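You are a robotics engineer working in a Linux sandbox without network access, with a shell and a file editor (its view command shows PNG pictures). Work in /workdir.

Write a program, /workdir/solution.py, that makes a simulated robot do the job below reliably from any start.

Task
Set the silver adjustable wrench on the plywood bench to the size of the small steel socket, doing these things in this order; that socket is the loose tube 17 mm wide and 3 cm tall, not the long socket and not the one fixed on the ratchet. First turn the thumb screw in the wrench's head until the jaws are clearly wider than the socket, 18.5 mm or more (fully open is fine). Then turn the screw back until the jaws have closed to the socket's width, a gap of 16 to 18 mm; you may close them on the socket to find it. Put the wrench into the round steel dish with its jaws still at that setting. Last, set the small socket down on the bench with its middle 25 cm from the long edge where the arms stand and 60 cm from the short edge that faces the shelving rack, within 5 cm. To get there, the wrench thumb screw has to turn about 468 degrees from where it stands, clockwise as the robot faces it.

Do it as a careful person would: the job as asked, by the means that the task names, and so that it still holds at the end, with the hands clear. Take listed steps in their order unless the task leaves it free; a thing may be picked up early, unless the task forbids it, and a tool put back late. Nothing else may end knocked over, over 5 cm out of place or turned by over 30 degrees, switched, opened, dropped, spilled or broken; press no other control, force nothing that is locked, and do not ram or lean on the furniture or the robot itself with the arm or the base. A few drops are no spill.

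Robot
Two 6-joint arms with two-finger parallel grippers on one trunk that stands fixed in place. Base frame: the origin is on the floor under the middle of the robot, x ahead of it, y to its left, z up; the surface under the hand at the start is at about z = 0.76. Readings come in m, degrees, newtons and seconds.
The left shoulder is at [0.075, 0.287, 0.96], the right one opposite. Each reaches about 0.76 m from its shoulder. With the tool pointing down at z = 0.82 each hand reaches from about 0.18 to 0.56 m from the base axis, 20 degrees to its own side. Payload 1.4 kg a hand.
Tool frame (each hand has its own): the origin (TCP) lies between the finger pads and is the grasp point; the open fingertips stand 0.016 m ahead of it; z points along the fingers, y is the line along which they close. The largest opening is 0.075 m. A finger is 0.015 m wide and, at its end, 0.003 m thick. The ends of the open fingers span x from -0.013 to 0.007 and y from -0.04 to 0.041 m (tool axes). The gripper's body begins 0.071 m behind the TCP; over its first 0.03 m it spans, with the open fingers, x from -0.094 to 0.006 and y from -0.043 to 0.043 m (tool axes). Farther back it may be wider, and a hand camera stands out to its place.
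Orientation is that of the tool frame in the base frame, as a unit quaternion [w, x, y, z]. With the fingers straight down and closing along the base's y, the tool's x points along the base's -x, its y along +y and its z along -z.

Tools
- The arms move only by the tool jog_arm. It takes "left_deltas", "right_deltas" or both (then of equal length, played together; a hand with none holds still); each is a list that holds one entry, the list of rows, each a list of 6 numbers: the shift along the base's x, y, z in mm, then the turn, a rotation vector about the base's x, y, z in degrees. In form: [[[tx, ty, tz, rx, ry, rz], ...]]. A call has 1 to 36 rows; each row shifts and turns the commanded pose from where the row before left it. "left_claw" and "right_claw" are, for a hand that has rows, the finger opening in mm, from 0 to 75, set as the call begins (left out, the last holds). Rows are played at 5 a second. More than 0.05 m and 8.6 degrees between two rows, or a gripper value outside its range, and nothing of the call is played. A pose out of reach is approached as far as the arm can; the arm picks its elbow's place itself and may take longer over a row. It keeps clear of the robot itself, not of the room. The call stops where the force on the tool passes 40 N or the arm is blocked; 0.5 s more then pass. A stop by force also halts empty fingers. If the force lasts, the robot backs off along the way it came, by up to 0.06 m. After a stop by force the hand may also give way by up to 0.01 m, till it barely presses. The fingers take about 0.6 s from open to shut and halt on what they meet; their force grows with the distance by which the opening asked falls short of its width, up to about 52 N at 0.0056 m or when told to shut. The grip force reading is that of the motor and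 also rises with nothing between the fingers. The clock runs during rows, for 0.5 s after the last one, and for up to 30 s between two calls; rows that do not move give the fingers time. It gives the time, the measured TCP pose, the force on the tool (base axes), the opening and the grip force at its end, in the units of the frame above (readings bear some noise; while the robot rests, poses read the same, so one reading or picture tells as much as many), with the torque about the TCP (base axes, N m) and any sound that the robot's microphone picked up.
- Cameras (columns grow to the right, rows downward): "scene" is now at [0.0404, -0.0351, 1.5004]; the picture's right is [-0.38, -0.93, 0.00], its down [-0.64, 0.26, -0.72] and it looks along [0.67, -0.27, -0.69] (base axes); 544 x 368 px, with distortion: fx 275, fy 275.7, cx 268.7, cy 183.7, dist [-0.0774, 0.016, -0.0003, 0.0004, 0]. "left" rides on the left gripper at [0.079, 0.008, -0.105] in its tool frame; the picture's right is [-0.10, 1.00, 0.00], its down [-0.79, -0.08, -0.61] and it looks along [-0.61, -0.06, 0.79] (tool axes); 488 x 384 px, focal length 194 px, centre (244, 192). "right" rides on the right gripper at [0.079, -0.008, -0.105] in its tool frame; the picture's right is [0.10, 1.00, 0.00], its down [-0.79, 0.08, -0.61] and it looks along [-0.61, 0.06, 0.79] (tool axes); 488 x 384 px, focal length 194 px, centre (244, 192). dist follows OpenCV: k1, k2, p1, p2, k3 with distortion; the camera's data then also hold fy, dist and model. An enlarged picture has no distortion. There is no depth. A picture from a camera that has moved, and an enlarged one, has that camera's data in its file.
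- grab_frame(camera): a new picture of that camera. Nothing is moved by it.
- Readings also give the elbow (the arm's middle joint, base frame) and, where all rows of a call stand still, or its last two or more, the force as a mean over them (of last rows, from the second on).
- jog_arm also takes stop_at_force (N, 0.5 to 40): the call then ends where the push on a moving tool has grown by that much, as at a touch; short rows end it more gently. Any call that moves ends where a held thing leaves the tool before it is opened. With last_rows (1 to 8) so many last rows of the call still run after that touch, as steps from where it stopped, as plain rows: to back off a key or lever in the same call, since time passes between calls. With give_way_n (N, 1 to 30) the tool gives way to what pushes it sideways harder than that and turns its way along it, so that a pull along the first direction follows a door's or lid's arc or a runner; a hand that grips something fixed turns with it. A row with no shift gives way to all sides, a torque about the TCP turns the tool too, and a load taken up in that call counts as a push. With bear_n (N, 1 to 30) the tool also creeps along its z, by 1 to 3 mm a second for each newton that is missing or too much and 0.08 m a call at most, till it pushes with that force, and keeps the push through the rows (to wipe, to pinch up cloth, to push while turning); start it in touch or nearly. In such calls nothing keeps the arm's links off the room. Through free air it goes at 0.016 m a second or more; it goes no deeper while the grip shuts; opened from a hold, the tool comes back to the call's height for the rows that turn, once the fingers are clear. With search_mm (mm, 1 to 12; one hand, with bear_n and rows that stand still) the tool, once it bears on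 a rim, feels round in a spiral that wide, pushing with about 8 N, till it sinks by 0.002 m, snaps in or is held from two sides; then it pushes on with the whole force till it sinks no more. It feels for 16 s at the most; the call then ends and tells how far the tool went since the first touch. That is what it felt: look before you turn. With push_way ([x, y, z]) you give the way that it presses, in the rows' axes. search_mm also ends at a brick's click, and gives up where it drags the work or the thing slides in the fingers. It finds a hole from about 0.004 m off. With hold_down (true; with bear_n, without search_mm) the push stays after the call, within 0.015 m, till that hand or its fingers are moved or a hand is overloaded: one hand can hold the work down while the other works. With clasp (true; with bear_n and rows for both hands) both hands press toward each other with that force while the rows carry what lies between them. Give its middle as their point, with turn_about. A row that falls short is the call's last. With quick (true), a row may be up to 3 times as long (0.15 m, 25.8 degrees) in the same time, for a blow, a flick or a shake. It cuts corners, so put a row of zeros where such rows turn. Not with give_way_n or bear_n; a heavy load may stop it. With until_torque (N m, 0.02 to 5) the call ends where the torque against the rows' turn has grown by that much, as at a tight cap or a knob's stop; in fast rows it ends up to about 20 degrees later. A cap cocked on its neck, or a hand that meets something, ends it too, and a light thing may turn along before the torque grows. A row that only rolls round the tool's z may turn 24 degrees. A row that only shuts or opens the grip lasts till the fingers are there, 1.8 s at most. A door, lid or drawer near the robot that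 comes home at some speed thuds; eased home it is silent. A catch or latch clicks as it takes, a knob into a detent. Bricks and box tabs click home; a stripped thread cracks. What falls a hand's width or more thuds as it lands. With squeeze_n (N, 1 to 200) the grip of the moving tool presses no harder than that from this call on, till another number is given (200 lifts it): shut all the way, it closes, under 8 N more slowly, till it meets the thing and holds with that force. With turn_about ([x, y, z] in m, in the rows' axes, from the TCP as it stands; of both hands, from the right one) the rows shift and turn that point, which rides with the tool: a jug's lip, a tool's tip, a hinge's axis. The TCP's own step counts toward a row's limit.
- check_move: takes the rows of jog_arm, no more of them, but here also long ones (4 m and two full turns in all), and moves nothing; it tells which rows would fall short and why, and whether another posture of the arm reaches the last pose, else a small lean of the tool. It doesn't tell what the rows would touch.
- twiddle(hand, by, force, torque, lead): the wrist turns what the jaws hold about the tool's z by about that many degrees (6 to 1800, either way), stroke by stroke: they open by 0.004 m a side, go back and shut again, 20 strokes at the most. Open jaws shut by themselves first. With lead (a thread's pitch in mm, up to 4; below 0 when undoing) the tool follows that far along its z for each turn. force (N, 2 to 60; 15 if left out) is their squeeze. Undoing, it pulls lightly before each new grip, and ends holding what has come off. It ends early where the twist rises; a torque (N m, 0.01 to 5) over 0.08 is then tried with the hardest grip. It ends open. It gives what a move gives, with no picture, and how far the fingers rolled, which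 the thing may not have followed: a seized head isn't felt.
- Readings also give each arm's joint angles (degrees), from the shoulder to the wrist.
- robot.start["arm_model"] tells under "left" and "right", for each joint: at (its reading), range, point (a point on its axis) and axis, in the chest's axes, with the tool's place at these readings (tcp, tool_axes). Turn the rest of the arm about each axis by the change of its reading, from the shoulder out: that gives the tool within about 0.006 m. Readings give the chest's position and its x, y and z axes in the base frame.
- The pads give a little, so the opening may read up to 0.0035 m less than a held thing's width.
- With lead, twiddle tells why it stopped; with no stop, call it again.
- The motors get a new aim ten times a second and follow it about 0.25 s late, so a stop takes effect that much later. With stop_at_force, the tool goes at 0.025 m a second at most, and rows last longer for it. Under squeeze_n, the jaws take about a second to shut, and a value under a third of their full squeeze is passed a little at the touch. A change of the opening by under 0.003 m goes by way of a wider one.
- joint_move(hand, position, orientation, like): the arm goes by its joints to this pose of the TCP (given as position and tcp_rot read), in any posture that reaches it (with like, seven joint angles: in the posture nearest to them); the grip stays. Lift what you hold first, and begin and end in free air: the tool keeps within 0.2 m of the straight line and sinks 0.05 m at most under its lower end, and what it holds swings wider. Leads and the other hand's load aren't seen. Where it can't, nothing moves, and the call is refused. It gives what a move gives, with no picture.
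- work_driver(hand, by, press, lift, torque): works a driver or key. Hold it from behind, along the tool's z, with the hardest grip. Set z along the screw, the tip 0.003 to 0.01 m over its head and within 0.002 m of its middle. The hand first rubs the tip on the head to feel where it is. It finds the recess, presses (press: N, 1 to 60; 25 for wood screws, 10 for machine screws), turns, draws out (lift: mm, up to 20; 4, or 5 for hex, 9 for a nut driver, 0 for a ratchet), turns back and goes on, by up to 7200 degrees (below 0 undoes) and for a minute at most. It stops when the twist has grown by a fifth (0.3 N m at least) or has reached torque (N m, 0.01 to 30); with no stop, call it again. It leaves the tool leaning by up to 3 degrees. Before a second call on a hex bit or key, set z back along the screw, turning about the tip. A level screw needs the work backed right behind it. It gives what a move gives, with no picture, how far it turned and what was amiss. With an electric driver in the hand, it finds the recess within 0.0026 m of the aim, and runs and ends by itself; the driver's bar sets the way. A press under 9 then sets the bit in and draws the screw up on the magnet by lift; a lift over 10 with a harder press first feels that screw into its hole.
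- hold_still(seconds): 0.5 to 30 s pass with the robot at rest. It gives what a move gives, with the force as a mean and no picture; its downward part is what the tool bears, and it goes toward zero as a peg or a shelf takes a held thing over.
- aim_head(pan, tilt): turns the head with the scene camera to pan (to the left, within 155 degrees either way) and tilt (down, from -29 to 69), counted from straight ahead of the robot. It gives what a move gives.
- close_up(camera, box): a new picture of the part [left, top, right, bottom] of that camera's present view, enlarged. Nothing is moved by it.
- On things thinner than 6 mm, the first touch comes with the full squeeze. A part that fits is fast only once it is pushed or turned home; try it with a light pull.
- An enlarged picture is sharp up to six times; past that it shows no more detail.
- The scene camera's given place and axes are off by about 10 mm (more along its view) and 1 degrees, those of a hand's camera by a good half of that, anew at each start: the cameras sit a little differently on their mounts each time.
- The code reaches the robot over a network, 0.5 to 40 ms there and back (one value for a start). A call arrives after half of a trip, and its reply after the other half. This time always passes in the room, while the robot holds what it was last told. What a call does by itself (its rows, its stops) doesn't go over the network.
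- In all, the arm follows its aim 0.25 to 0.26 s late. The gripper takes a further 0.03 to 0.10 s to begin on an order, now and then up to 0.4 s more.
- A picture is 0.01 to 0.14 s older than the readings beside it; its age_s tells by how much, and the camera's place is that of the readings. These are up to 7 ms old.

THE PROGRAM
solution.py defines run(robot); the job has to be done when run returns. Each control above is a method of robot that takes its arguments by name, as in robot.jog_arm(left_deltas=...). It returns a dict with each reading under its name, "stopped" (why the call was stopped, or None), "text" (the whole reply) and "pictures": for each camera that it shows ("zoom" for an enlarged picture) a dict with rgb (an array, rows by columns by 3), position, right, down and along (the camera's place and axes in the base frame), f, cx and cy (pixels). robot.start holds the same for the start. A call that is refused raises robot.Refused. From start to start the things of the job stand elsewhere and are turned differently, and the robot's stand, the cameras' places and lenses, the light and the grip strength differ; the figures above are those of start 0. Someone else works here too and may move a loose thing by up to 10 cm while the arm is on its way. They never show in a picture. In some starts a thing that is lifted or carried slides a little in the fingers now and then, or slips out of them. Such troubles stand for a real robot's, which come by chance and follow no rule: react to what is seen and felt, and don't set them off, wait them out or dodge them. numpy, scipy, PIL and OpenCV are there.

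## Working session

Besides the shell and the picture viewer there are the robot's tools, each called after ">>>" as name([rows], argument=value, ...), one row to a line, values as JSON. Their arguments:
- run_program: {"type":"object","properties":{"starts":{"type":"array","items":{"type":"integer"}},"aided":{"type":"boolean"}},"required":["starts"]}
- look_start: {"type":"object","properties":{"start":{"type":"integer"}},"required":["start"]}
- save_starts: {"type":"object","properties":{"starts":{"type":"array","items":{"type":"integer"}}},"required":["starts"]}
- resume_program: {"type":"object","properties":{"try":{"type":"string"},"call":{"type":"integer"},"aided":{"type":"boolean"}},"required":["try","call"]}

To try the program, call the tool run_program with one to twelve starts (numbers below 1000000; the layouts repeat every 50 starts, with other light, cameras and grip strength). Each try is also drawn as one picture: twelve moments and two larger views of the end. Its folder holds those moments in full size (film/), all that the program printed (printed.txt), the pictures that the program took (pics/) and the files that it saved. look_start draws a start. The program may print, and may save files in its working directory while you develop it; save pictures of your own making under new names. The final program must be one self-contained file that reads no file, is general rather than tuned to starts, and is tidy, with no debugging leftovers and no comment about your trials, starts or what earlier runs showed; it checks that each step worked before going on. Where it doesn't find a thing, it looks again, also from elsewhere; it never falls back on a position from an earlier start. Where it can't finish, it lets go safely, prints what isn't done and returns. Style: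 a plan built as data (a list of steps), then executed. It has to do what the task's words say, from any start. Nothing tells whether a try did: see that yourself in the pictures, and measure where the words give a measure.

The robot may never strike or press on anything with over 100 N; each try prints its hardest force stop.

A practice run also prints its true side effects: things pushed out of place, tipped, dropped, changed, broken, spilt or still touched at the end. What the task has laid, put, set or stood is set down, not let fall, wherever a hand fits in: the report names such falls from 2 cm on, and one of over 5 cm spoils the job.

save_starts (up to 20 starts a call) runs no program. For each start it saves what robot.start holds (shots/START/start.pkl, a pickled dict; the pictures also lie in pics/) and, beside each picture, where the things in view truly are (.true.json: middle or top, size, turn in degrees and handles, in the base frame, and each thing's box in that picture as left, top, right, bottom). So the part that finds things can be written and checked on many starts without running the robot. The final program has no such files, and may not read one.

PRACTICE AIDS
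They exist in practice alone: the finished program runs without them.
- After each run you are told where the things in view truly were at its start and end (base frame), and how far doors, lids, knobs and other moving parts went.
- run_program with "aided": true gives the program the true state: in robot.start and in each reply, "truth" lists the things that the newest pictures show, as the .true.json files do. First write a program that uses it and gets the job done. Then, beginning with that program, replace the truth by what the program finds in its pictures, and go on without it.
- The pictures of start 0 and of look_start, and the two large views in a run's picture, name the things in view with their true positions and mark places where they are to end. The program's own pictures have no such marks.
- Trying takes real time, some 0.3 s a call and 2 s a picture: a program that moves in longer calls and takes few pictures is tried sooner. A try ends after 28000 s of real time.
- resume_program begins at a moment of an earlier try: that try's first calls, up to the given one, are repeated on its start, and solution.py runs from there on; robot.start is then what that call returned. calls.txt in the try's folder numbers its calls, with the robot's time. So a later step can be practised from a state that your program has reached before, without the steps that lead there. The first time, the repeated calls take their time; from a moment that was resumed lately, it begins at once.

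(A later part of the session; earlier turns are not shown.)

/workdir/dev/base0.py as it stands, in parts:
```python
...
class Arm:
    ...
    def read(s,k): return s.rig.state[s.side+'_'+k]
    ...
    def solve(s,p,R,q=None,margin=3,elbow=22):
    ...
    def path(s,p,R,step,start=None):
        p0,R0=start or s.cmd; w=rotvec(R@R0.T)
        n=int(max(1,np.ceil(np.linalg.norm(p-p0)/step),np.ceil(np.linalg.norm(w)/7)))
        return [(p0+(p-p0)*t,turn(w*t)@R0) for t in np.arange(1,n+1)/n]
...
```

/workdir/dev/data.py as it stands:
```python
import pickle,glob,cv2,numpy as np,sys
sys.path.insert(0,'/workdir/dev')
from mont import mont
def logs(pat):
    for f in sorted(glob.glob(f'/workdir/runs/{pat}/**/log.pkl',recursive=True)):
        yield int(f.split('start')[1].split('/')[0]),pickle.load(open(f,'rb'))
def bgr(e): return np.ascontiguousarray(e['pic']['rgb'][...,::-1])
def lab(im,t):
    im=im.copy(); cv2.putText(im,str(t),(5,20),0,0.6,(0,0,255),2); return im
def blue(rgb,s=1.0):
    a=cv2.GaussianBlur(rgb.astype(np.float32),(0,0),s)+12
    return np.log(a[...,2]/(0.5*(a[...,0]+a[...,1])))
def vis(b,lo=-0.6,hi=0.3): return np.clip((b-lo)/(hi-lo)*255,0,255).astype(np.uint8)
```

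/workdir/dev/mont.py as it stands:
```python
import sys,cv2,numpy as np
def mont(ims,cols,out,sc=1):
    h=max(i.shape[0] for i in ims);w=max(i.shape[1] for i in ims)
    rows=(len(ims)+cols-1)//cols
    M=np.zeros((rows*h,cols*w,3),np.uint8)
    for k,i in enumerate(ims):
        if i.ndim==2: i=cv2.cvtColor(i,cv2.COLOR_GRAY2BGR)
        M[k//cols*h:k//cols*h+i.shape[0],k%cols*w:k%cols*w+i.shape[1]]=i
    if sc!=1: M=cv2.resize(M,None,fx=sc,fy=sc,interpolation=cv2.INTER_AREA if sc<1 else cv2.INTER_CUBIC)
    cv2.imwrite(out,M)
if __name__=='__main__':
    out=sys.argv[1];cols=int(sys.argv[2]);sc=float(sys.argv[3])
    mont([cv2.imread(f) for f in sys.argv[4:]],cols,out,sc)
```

```bash
mkdir -p /workdir/dev/src && cd /workdir && cat > dev/src/a_geom.py <<'E'
"""Set the adjustable wrench to the small socket's size, stow it in the dish, place the socket.

The wrench lies flat on the bench while a shut fingertip rolls its thumb screw, stroke by
stroke; the hand camera measures the gap between the jaws after each stroke.
Lengths are in m and angles in degrees; poses are 4 x 4 matrices in the base frame.
"""
from collections import namedtuple

import cv2
import numpy as np
from scipy.spatial.transform import Rotation

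MM = 0.001
BENCH_Z = 0.76


class Setback(Exception):
    """Something did not go as meant; the step may be tried again after a new look."""


# ---------------------------------------------------------------- geometry

def frame(at=(0, 0, 0), yaw=0.0, pitch=0.0, roll=0.0):
    pose = np.eye(4)
    pose[:3, :3] = Rotation.from_euler("ZYX", [yaw, pitch, roll], degrees=True).as_matrix()
    pose[:3, 3] = at
    return pose


def transform(pose, points):
    """Points given in a pose's frame (or in each of many poses), in the frame outside it."""
    return np.asarray(points) @ np.swapaxes(pose[..., :3, :3], -1, -2) + (
        pose[:3, 3] if pose.ndim == 2 else pose[..., None, :3, 3])


def raised(pose, height):
    return frame((0, 0, height)) @ pose


def bearing(vector):
    return np.degrees(np.arctan2(vector[1], vector[0]))


def level(pose):
    return frame(pose[:3, 3], bearing(pose[:3, 0]))


def apart(a, b):
    """Distance between two poses along the bench."""
    return np.linalg.norm(a[:2, 3] - b[:2, 3])


def turn_between(a, b):
    return Rotation.from_matrix(b[:3, :3] @ a[:3, :3].T).as_rotvec(degrees=True)


def pieces(corners, step):
    """A polyline cut into short directed pieces: N x 2 x 3."""
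    cuts = [np.linspace(a, b, max(1, round(np.linalg.norm(b - a) / step)) + 1)
            for a, b in zip(corners[:-1], corners[1:])]
    return np.concatenate([np.stack([cut[:-1], cut[1:]], 1) for cut in cuts])


def circle(radius, height, count=48):
    angle = np.linspace(0, 2 * np.pi, count + 1)
    return np.stack([radius * np.cos(angle), radius * np.sin(angle), np.full(count + 1, height)], 1)


# ---------------------------------------------------------------- shapes of the things

# Top face of the wrench. Its frame stands on the bench under the thumb screw, with x along
# the screw toward the sliding jaw and y toward the handle. The sliding jaw is drawn shut.
WRENCH_BODY = MM * np.array([
    (14.1, -13.3, 10.6), (14.7, -8.2, 10.8), (10.9, -5.3, 9.4), (9.0, -0.7, 8.8), (8.5, 4.4, 8.5),
    (10.1, 11.7, 8.0), (13.1, 18.5, 7.4), (30.1, 55.6, 7.3), (48.6, 95.0, 7.1), (49.2, 99.8, 7.4),
    (45.4, 105.3, 7.3), (39.2, 106.4, 7.1), (33.9, 102.9, 7.3), (14.0, 54.5, 7.9), (-0.7, 21.9, 8.4),
    (-4.3, 15.0, 8.9), (-7.4, 10.0, 9.0), (-13.6, 4.7, 9.0), (-22.8, -0.9, 8.9), (-25.6, -3.7, 9.6),
    (-29.0, -8.5, 10.9), (-29.9, -13.3, 10.6), (-29.1, -18.6, 10.1), (-26.5, -24.1, 9.5),
    (-21.4, -30.0, 8.6), (-18.9, -30.4, 8.1), (-18.5, -15.4, 10.5), (-16.7, -13.5, 11.3),
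    (-4.0, -13.4, 11.0)])
WRENCH_JAW = MM * np.array([
    (-18.8, -14.8, 11.2), (-18.9, -31.0, 8.7), (-16.6, -30.9, 8.3), (-12.1, -26.3, 9.0),
    (-8.3, -20.0, 9.8), (-6.8, -14.7, 10.3)])
HANDLE = frame((-2.3 * MM, 1.0 * MM, 0), yaw=66)    # x runs along the handle toward its tail
WRENCH_TAIL = 0.113                                 # along the handle, from the screw
SCREW_CREST = 0.010
USUAL_GAP = 0.017

SOCKET_RADIUS, SOCKET_HEIGHT = 0.0085, 0.028
DISH_RADIUS, DISH_HEIGHT, DISH_FLOOR = 0.074, 0.042, 0.012
BENCH_DEPTH, BENCH_LENGTH = 0.76, 1.52

# outline: counter-clockwise from above; jaw: the part that slides along x by the gap;
# grain: the size of detail that a search has to resolve; turns: whether its yaw shows.
Shape = namedtuple("Shape", "outline jaw grain turns")
SHAPES = {
    "dish": Shape(circle(DISH_RADIUS, DISH_HEIGHT), None, 3 * MM, False),
    "wrench": Shape(WRENCH_BODY, WRENCH_JAW, 1.5 * MM, True),
    "socket": Shape(circle(SOCKET_RADIUS, SOCKET_HEIGHT), None, 1 * MM, False),
}
# The bench's frame lies in the corner between the arms' long edge and the rack's short edge,
# which is on the left; x runs away from the arms, so the top covers negative y.
BENCH = Shape(np.array([(0, 0, 0), (0, -BENCH_LENGTH, 0), (BENCH_DEPTH, -BENCH_LENGTH, 0),
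                        (BENCH_DEPTH, 0, 0), (0, 0, 0)], float), None, 20 * MM, True)

# One finger in the tool frame, y counted outward from its pad: front edge and rear edge.
FINGER_FRONT = MM * np.array([(6.3, 0, 16), (6.3, 1.8, 16), (7.3, 6.1, -11.9), (7.9, 17.5, -40),
                              (8, 24, -55)])
FINGER_REAR = MM * np.array([(-60, 0, -58), (-37.6, 0, -25), (-9.6, 0, 16)])
PALM = MM * np.array([(8, -45, -60), (8, 45, -60), (-94, 45, -71), (-94, -45, -71), (8, -45, -60)])
CAMERA_EDGE = MM * np.array([(100, -32, -90), (100, 32, -90)])
FINGERTIP = frame((-1 * MM, 0, 16 * MM))


def finger(points, opening, side):
    return (points + [0, opening / 2, 0]) * [1, side, 1]


def finger_outline(opening):
    """The fingers' edges that the hand camera sees against the bench."""
    edges = [pieces(FINGER_FRONT[:2], 0.6 * MM), pieces(FINGER_FRONT[1:4], 2 * MM)]
    if opening > 0.03:
        edges.append(pieces(FINGER_REAR[1:], 3 * MM))
    return np.concatenate([finger(np.concatenate(edges), opening, side)[:, ::-side]
                           for side in (1, -1)])


def hand_points(opening):
    """Points on the parts of the hand that come nearest to things on the bench."""
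    rim = pieces(np.r_[FINGER_REAR, FINGER_FRONT], 8 * MM)[:, 0]
    return np.concatenate([finger(rim, opening, 1), finger(rim, opening, -1),
                           pieces(PALM, 0.025)[:, 0], pieces(CAMERA_EDGE, 0.016)[:, 0]])


E
cat > dev/src/b_vision.py <<'E'
# ---------------------------------------------------------------- vision

Sighting = namedtuple("Sighting", "pose gap")
Fit = namedtuple("Fit", "values on_edge seen")


def sample(image, pixels):
    pixels = np.clip(pixels, -9, 9999).astype(np.float32)
    return cv2.remap(image, pixels[..., 0], pixels[..., 1], cv2.INTER_LINEAR)


class View:
    """A picture with its camera. Steel is bluer than plywood in sun and shade alike."""

    def __init__(self, picture, correction=np.eye(4)):
        self.camera = np.eye(4)
        self.camera[:3] = np.array([picture[k] for k in ("right", "down", "along", "position")]).T
        self.camera = correction @ self.camera
        self.focal = np.array([picture["f"], picture.get("fy", picture["f"])])
        self.centre = np.array([picture["cx"], picture["cy"]]) - 0.5
        self.distortion = picture.get("dist", (0, 0))
        rgb = cv2.GaussianBlur(picture["rgb"].astype(np.float32), (0, 0), 1.0) + 12
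        warm, blue = rgb[..., :2].mean(2), rgb[..., 2]
        self.steel = np.log(blue / warm)
        self.wood = np.clip((warm - blue) / 200, 0, 1)
        self.dark = -np.sqrt(warm) / 12
        self.clear = np.ones_like(warm)

    def project(self, points):
        local = (np.asarray(points) - self.camera[:3, 3]) @ self.camera[:3, :3]
        ray = local[..., :2] / np.maximum(local[..., 2:], 1e-3)
        square = np.minimum((ray ** 2).sum(-1, keepdims=True), 2.5)
        bend = 1 + self.distortion[0] * square + self.distortion[1] * square ** 2
        return self.centre + self.focal * ray * bend

    def scale(self, point):
        """Pixels to the metre at that point."""
        return self.focal[0] / np.linalg.norm(point - self.camera[:3, 3])

    def hide(self, points, margin):
        """Leave out the part of the picture that these points span."""
        hull = cv2.convexHull(np.clip(self.project(points), -5000, 5000).round().astype(np.int32))
        cv2.fillConvexPoly(self.clear, hull, 0)
        cv2.polylines(self.clear, [hull], True, 0, 1 + int(2 * margin * self.scale(points[0])))

    def hide_hand(self, tool, opening):
        for side in (1, -1):
            for part in (np.r_[FINGER_REAR, FINGER_FRONT[:3]], np.r_[FINGER_REAR[:1], FINGER_FRONT[2:]]):
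                self.hide(transform(tool, finger(part, opening, side)), 1 * MM)
        self.hide(transform(tool, PALM), 1 * MM)


def find_edges(view, image, middle, outward, reach):
    """For each point: how far out the image drops most, how clearly, and whether it shows."""
    steps, half = np.linspace(-reach, reach, 25), max(1.0, reach / 8)
    line = middle[:, None] + steps[:, None] * outward[:, None]
    inner, outer = line - half * outward[:, None], line + half * outward[:, None]
    seen = np.minimum(sample(view.clear, inner), sample(view.clear, outer)).min(1) > 0.99
    drop = np.maximum(sample(image, inner) - sample(image, outer), 0)
    best = (drop * (1 - 0.5 * (steps / reach) ** 2)).argmax(1)
    peak = drop[np.arange(len(middle)), best]
    weight = np.maximum(drop - 0.6 * peak[:, None], 0) * (abs(steps - steps[best, None]) <= 2 * half)
    bloom = 0.5
    offset = (weight * steps).sum(1) / (weight.sum(1) + 1e-9) - bloom
    return offset, np.minimum(peak / 0.12, 1) * seen, seen


def fit_outline(view, image, outline, guess, spread, reaches):
    """Vary the values of outline(values) until it lies on edges of the image.

    The values are held near guess by their spread; reaches are the search widths in pixels.
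    """
    guess, spread = np.array(guess, float), np.array(spread, float)
    change, unit = np.zeros(len(guess)), np.eye(len(guess))
    for reach in reaches:
        ends = view.project(outline(guess + change * spread))
        middle, along = ends.mean(1), ends[:, 1] - ends[:, 0]
        outward = along[:, ::-1] * [-1, 1] / (np.linalg.norm(along, axis=1, keepdims=True) + 1e-9)
        offset, clarity, seen = find_edges(view, image, middle, outward, reach)
        nudged = [view.project(outline(guess + (change + 0.01 * d) * spread)).mean(1) for d in unit]
        slope = 100 * ((np.array(nudged) - middle) * outward).sum(2)
        step = np.zeros(len(guess))
        for softness in reach / np.array([1, 2, 4, 4]):
            weight = (clarity / (1 + ((offset - step @ slope) / softness) ** 2) / (reach / 3)) ** 2
            step = np.linalg.solve((slope * weight) @ slope.T + unit, slope @ (weight * offset) - change)
        change += step
    return Fit(guess + change * spread, (abs(offset - step @ slope) < reach / 2) & (clarity > 0.4), seen)


def share(fit, part=slice(None)):
    """Which share of the outline's visible pieces lie on an edge."""
    return fit.on_edge[part].sum() / max(fit.seen[part].sum(), 1)


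def search(view, image, shape, near, reach, yaws):
    """The level pose within reach of near at which the shape stands out most from above."""
    faces = [shape.outline] + ([] if shape.jaw is None else [shape.jaw + [USUAL_GAP, 0, 0]])
    corners, grain = np.concatenate(faces), shape.grain
    low = corners[:, :2].min(0) - 5 * grain
    size = np.ceil((corners[:, :2].max(0) + 5 * grain - low) / grain).astype(int)
    stencil = np.zeros(size[::-1], np.uint8)
    cv2.fillPoly(stencil, [((face[:, :2] - low) / grain * 16).round().astype(np.int32)
                           for face in faces], 255, cv2.LINE_AA, 4)
    stencil = (stencil - stencil.mean()).astype(np.float32) / 255

    half = reach + np.linalg.norm(corners, axis=1).max() + 8 * grain
    xs, ys = np.meshgrid(*[np.arange(-half, half, grain)] * 2)
    pixels = view.project(np.dstack([xs, ys, np.full_like(xs, corners[:, 2].mean())]) + near[:3, 3])
    shown = sample(view.clear, pixels) > 0.99
    if not shown.any():
        return None
    plan = sample(image, pixels)
    plan = np.clip((plan - np.percentile(plan[shown], 35)) * shown, 0, 0.3).astype(np.float32)
    best, pose = 0, None
    for yaw in yaws:
        turn = frame(yaw=yaw)[:2, :2]
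        window = cv2.warpAffine(plan, np.c_[turn, (half + turn @ (low - reach)) / grain],
                                (size + int(2 * reach / grain)).tolist(),
                                flags=cv2.WARP_INVERSE_MAP | cv2.INTER_LINEAR)
        _, score, _, at = cv2.minMaxLoc(cv2.matchTemplate(window, stencil, cv2.TM_CCORR))
        if score > best:
            best, pose = score, frame(near[:3, 3] + [*turn @ (np.array(at) * grain - reach), 0], yaw)
    return pose


def locate(view, name, near, reach, yaw_reach=180):
    """Where that thing is in the view, near the given pose; None if it isn't clearly there."""
    shape = SHAPES[name]
    yaws = np.arange(-yaw_reach, yaw_reach + 1, 3) if shape.turns else np.zeros(1)
    rough = search(view, view.steel, shape, near, reach, bearing(near[:3, 0]) + yaws)
    if rough is None:
        return None
    fixed = pieces(shape.outline, shape.grain)
    sliding = np.zeros((0, 2, 3)) if shape.jaw is None else pieces(shape.jaw, 0.7 * MM)

    def outline(values):
        return transform(rough @ frame(values[:3], *values[3:6]),
                         np.r_[fixed, sliding + [values[6], 0, 0]])

    reaches = np.array([4, 4, 3, 3, 2, 2, 1.5, 1.5, 1, 1]) * min(shape.grain / 1.3, 2 * MM)
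    fit = fit_outline(view, view.steel, outline, [0, 0, 0, 0, 0, 0, USUAL_GAP],
                      [0.01, 0.01, 0.006, 6, 3, 3, 0.003],
                      np.maximum(reaches * view.scale(rough[:3, 3]), 2))
    if fit.seen.mean() < 0.45 or share(fit) < 0.75:
        return None
    jaw_shows = fit.on_edge[len(fixed):].sum() > 0.55 * len(sliding)
    pose = rough @ frame(fit.values[:3], *fit.values[3:6])
    return Sighting(pose if shape.turns else frame(pose[:3, 3], bearing(near[:3, 0])),
                    fit.values[6] if jaw_shows else None)


def locate_bench(view):
    """The bench's pose as that view has it, or None."""
    middle = frame((BENCH_DEPTH / 2, -BENCH_LENGTH / 2, 0))
    shape = BENCH._replace(outline=BENCH.outline - middle[:3, 3])
    rough = search(view, view.wood, shape, frame((0.6, 0, BENCH_Z)), 0.4, np.arange(-60, 61, 2))
    if rough is None:
        return None
    edges = pieces(shape.outline, 0.01)
    fit = fit_outline(view, view.wood, lambda v: transform(rough @ frame(v[:3], *v[3:]), edges),
                      np.zeros(6), [0.03, 0.03, 0.015, 2, 1, 1], [12, 12, 8, 8, 5, 5, 3, 3])
    if fit.on_edge.mean() < 0.4:
        return None
    return rough @ frame(fit.values[:3], *fit.values[3:]) @ np.linalg.inv(middle)


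def locate_fingers(view, tool, opening, spread, starts=((0, 0, 0),)):
    """How far the view shows the fingers off the tool pose, in the camera's axes; or None."""
    edges = transform(tool, finger_outline(opening))
    reaches = np.array([3, 2, 1.5, 1, 1]) * MM * view.scale(tool[:3, 3])
    fits = [fit_outline(view, view.dark, lambda v: edges + view.camera[:3, :3] @ v, start, spread, reaches)
            for start in starts]
    fit = max(fits, key=lambda fit: fit.on_edge.sum())
    return fit.values if fit.seen.mean() > 0.5 and share(fit) > 0.75 else None


E
cat > dev/lib.py <<'E'
import sys,time,glob; sys.path.insert(0,'/workdir/dev')
from data import logs,bgr,lab,mont,vis,pickle
for f in sorted(glob.glob('/workdir/dev/src/[a-y]_*.py')): exec(compile(open(f).read(),f,'exec'))
np.set_printoptions(precision=4,suppress=True,linewidth=200)
def tool_of(e):
    st=e['state'];c=e['cam'];w,x,y,z=st[c+'_tcp_rot'];m=np.eye(4);m[:3,:3]=Rotation.from_quat([x,y,z,w]).as_matrix();m[:3,3]=st[c+'_position'];return m,st[c+'_opening']
def draw(view,P,im,col=(0,0,255)):
    for u in view.project(P.reshape(-1,3)):
        if np.abs(u).max()<5000: cv2.circle(im,tuple(int(k) for k in np.round(u*8)),6,col,-1,cv2.LINE_AA,3)
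    return im
def truth_pose(T,name):
    T={t['name']:t for t in T}
    if name=='wrench' and 'adjustable wrench' in T:
        t=T['adjustable wrench'];return frame([*t['centre'][:2],BENCH_Z],t['yaw'])@frame((0.039,0.001,0),115)
    k={'dish':'steel parts dish','socket':'small 7/16 inch socket'}.get(name)
    if k in T: return frame([*T[k]['centre'][:2],BENCH_Z])
    if name=='bench' and 'plywood bench top' in T:
        t=T['plywood bench top'];return frame(t['top'],t['yaw']+90)@frame((-0.23,0.76,0))
E
cat > dev/t3.py <<'E'
exec(open('/workdir/dev/lib.py').read())
_fit=fit_outline
def fit_outline(*a,**k):
    global LAST; LAST=_fit(*a,**k); return LAST
ims=[]
for s,L in logs('011*'):
    e=[e for e in L if e['tag']=='bench'][2];v=View(e['pic']);t0=time.time()
    b=locate_bench(v);tb=truth_pose(e['truth'],'bench')
    if b is None: print(s,'no bench',LAST.on_edge.mean());continue
    fix=frame([*b[:2,3],BENCH_Z],bearing(b[:3,0]))@np.linalg.inv(b)
    mid=transform(b,[0.25,-0.6,0]);fix=frame([*mid[:2],BENCH_Z],bearing(b[:3,0]))@frame((-0.25,0.6,0))@np.linalg.inv(b)
    print(s,'bench',LAST.on_edge.mean().round(2),LAST.values[[2,4,5]],'goal err',((transform(fix@b,[0.25,-0.6,0])-transform(tb,[0.25,-0.6,0]))*1000).round(),round(bearing(b[:3,0])-bearing(tb[:3,0]),1),round(time.time()-t0,2))
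    ims.append(draw(v,transform(b,pieces(BENCH.outline,0.02)[:,0]),bgr(e)))
    for e in [e for e in L if e['tag']=='tile'][:4]:
        v=View(e['pic'],fix);out=''
        for name in SHAPES:
            r=locate(v,name,frame((0.48,-0.05,BENCH_Z)),0.3);tp=truth_pose(e['truth'],name)
            out+=f' | {name} {LAST.seen.mean():.2f} {share(LAST):.2f}'
            if r is not None:
                d=transform(np.linalg.inv(fix@b),r.pose[:3,3])-transform(np.linalg.inv(tb),tp[:3,3]) if tp is not None else np.full(3,np.nan)
                out+=f' {(d*1000).round()}'
                if name!='socket': v.hide(transform(r.pose,SHAPES[name].outline),0.006)
        print('    ',out)
mont(ims,4,'/workdir/dev/m.png',0.8)
E
time python3 dev/t3.py
```

```text
0 bench 0.9 [ 0.0016 -0.1461 -0.0099] goal err [0. 4. 0.] -0.3 0.08
      | dish 0.70 0.18 | wrench 0.72 1.00 [-2. -3.  9.] | socket 0.52 0.00
      | dish 0.69 0.22 | wrench 0.60 0.99 [ 4. -3.  1.] | socket 1.00 1.00 [ 5. -3.  0.]
      | dish 0.69 0.03 | wrench 1.00 1.00 [-1. -3.  8.] | socket 0.65 0.55
      | dish 1.00 1.00 [ 1. -3.  3.] | wrench 1.00 0.99 [-1. -3.  8.] | socket 1.00 1.00 [ 5. -3. -1.]
1 bench 0.64 [-0.0297  0.0024  1.4892] goal err [-5. -1. -0.] -1.0 0.08
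      | dish 0.29 1.00 | wrench 1.00 1.00 [ 8. -5. -1.] | socket 1.00 1.00 [ 8. -6. -0.]
      | dish 0.57 0.98 [ 9. -6. -2.] | wrench 1.00 0.99 [ 7. -4.  0.] | socket 1.00 1.00 [ 8. -5. -0.]
      | dish 0.65 1.00 [ 6. -5.  1.] | wrench 0.98 0.98 [ 7. -4. -0.] | socket 1.00 1.00 [ 8. -6.  0.]
      | dish 1.00 0.98 [ 9. -8. -3.] | wrench 0.99 0.99 [ 8. -5. -1.] | socket 1.00 1.00 [ 9. -6. -0.]
104 bench 0.8 [-0.0106 -0.3     0.2776] goal err [ 1. -2.  0.] -1.1 0.07
      | dish 0.56 1.00 [ 5. -4.  0.] | wrench 1.00 1.00 [ 1. -3.  7.] | socket 1.00 1.00 [ 6. -3. -2.]
      | dish 1.00 1.00 [ 0. -2.  7.] | wrench 1.00 0.99 [ 0. -3.  9.] | socket 1.00 1.00 [ 6. -3. -2.]
      | dish 0.63 1.00 [ 4. -3.  2.] | wrench 1.00 0.99 [ 0. -3.  9.] | socket 1.00 1.00 [ 6. -3. -2.]
      | dish 1.00 1.00 [ 1. -3.  6.] | wrench 1.00 1.00 [ 1. -3.  8.] | socket 1.00 1.00 [ 6. -3. -2.]
107 bench 0.84 [ 0.0153 -0.669  -0.3505] goal err [ 3. -3.  0.] -0.3 0.06
      | dish 0.60 0.09 | wrench 1.00 1.00 [ 2. -2.  5.] | socket 1.00 1.00 [ 5. -3. -4.]
      | dish 1.00 1.00 [ 0. -1.  6.] | wrench 0.68 0.33 | socket 0.83 0.62
      | dish 0.46 1.00 [ 5. -3. -1.] | wrench 1.00 1.00 [ 2. -2.  5.] | socket 1.00 0.19
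      | dish 1.00 1.00 [ 0. -1.  6.] | wrench 0.94 1.00 [ 3. -2.  4.] | socket 1.00 0.67
110 bench 0.69 [-0.0011 -0.4773  0.7756] goal err [-20. -13.   0.] 0.3 0.09
      | dish 0.71 0.15 | wrench 1.00 1.00 [18.  9.  2.] | socket 1.00 0.40
      | dish 0.47 0.21 | wrench 1.00 1.00 [18.  9.  1.] | socket 1.00 1.00 [19.  8. -2.]
      | dish 0.74 0.08 | wrench 1.00 1.00 [18.  9.  2.] | socket 0.29 0.93
      | dish 1.00 1.00 [16.  8.  3.] | wrench 1.00 1.00 [17.  9.  2.] | socket 0.75 0.19
113 bench 0.8 [ 0.0085 -0.3664  0.065 ] goal err [-10.   2.   0.] -0.1 0.06
      | dish 1.00 0.06 | wrench 1.00 0.99 [ 1. -2. 10.] | socket 1.00 1.00 [ 5. -4. -2.]
      | dish 1.00 0.97 [ 1. -2.  6.] | wrench 0.84 1.00 [ 3. -2.  7.] | socket 1.00 1.00 [ 5. -4. -2.]
      | dish 0.70 0.07 | wrench 1.00 1.00 [ 1. -2. 11.] | socket 0.75 0.00
      | dish 1.00 1.00 [ 1. -1.  6.] | wrench 1.00 0.99 [ 1. -2. 10.] | socket 1.00 0.19
122 bench 0.6 [-0.0233 -0.7892  0.4225] goal err [15.  1.  0.] 0.4 0.06
      | dish 0.57 0.01 | wrench 1.00 0.99 [ 2.  4. 16.] | socket 0.48 0.48
      | dish 0.69 1.00 [ 3.  5. 11.] | wrench 0.58 0.36 | socket 1.00 1.00 [10.  4.  1.]
      | dish 0.74 0.09 | wrench 1.00 0.99 [ 1.  4. 17.] | socket 0.77 0.46
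      | dish 1.00 1.00 [ 3.  6. 12.] | wrench 0.43 1.00 | socket 1.00 0.35
126 bench 0.82 [0.012  0.2797 1.1607] goal err [-27.  -1.  -0.] -0.3 0.11
      | dish 0.70 0.02 | wrench 1.00 1.00 [ 5. -0. -3.] | socket 1.00 1.00 [ 6. -1. -3.]
      | dish 1.00 1.00 [ 3. -1.  2.] | wrench 1.00 1.00 [ 5. -1. -2.] | socket 1.00 1.00 [ 6. -1. -3.]
      | dish 0.40 0.49 | wrench 0.86 0.12 | socket 0.96 0.35
      | dish 1.00 1.00 [ 3. -1.  2.] | wrench 1.00 0.22 | socket 1.00 0.40
131 bench 0.78 [ 0.0064 -0.5526 -0.017 ] goal err [-11.  -2.   0.] 0.0 0.06
      | dish 0.66 0.08 | wrench 1.00 1.00 [11.  3.  2.] | socket 0.60 0.59
      | dish 0.51 1.00 [8. 1. 1.] | wrench 1.00 1.00 [12.  2.  1.] | socket 1.00 1.00 [12.  3. -1.]
      | dish 0.55 0.03 | wrench 1.00 1.00 [11.  3.  3.] | socket 0.69 0.48
      | dish 1.00 0.97 [8. 3. 5.] | wrench 1.00 1.00 [11.  3.  2.] | socket 0.88 0.17
135 bench 0.87 [ 0.0148 -0.5037 -1.217 ] goal err [  1. -30.   0.] -0.5 0.1
      | dish 0.75 0.13 | wrench 1.00 0.98 [ 1. -3.  3.] | socket 1.00 1.00 [ 4. -3. -2.]
      | dish 1.00 0.95 [ 1. -2.  2.] | wrench 1.00 1.00 [ 1. -3.  3.] | socket 1.00 1.00 [ 4. -3. -2.]
      | dish 0.77 0.05 | wrench 0.82 1.00 [ 4. -2. -1.] | socket 1.00 1.00 [ 4. -2. -2.]
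      | dish 1.00 1.00 [ 1. -2.  3.] | wrench 0.83 0.99 [ 5. -2. -3.] | socket 1.00 1.00 [ 4. -3. -2.]
2 bench 0.88 [ 0.0015  0.0426 -0.1314] goal err [-15.  15.   0.] 0.4 0.09
      | dish 0.63 1.00 [ 2. -1.  3.] | wrench 1.00 0.99 [ 1. -2.  7.] | socket 1.00 1.00 [ 6. -2. -3.]
      | dish 0.64 1.00 [ 2. -2.  2.] | wrench 0.61 0.19 | socket 1.00 1.00 [ 6. -2. -5.]
      | dish 1.00 1.00 [ 3. -2.  3.] | wrench 1.00 0.99 [ 0. -2.  9.] | socket 1.00 1.00 [ 6. -1. -4.]
      | dish 1.00 1.00 [ 2. -2.  3.] | wrench 0.74 1.00 [ 3. -2.  5.] | socket 1.00 1.00 [ 6. -2. -4.]
3 bench 0.82 [-0.0215  0.028  -1.1151] goal err [-1. -2.  0.] -0.0 0.09
      | dish 0.60 0.06 | wrench 1.00 1.00 [ 6. -2. -2.] | socket 0.73 0.46
      | dish 0.64 0.08 | wrench 0.91 0.27 | socket 0.69 0.58
      | dish 0.61 1.00 [ 6. -4. -1.] | wrench 1.00 1.00 [ 7. -1. -3.] | socket 1.00 1.00 [ 7. -3. -2.]
      | dish 1.00 0.94 [ 6. -3. -2.] | wrench 0.86 1.00 [ 6. -1. -2.] | socket 1.00 1.00 [ 7. -3. -2.]
real	0m29.655s
user	0m32.697s
sys	0m2.835s
```

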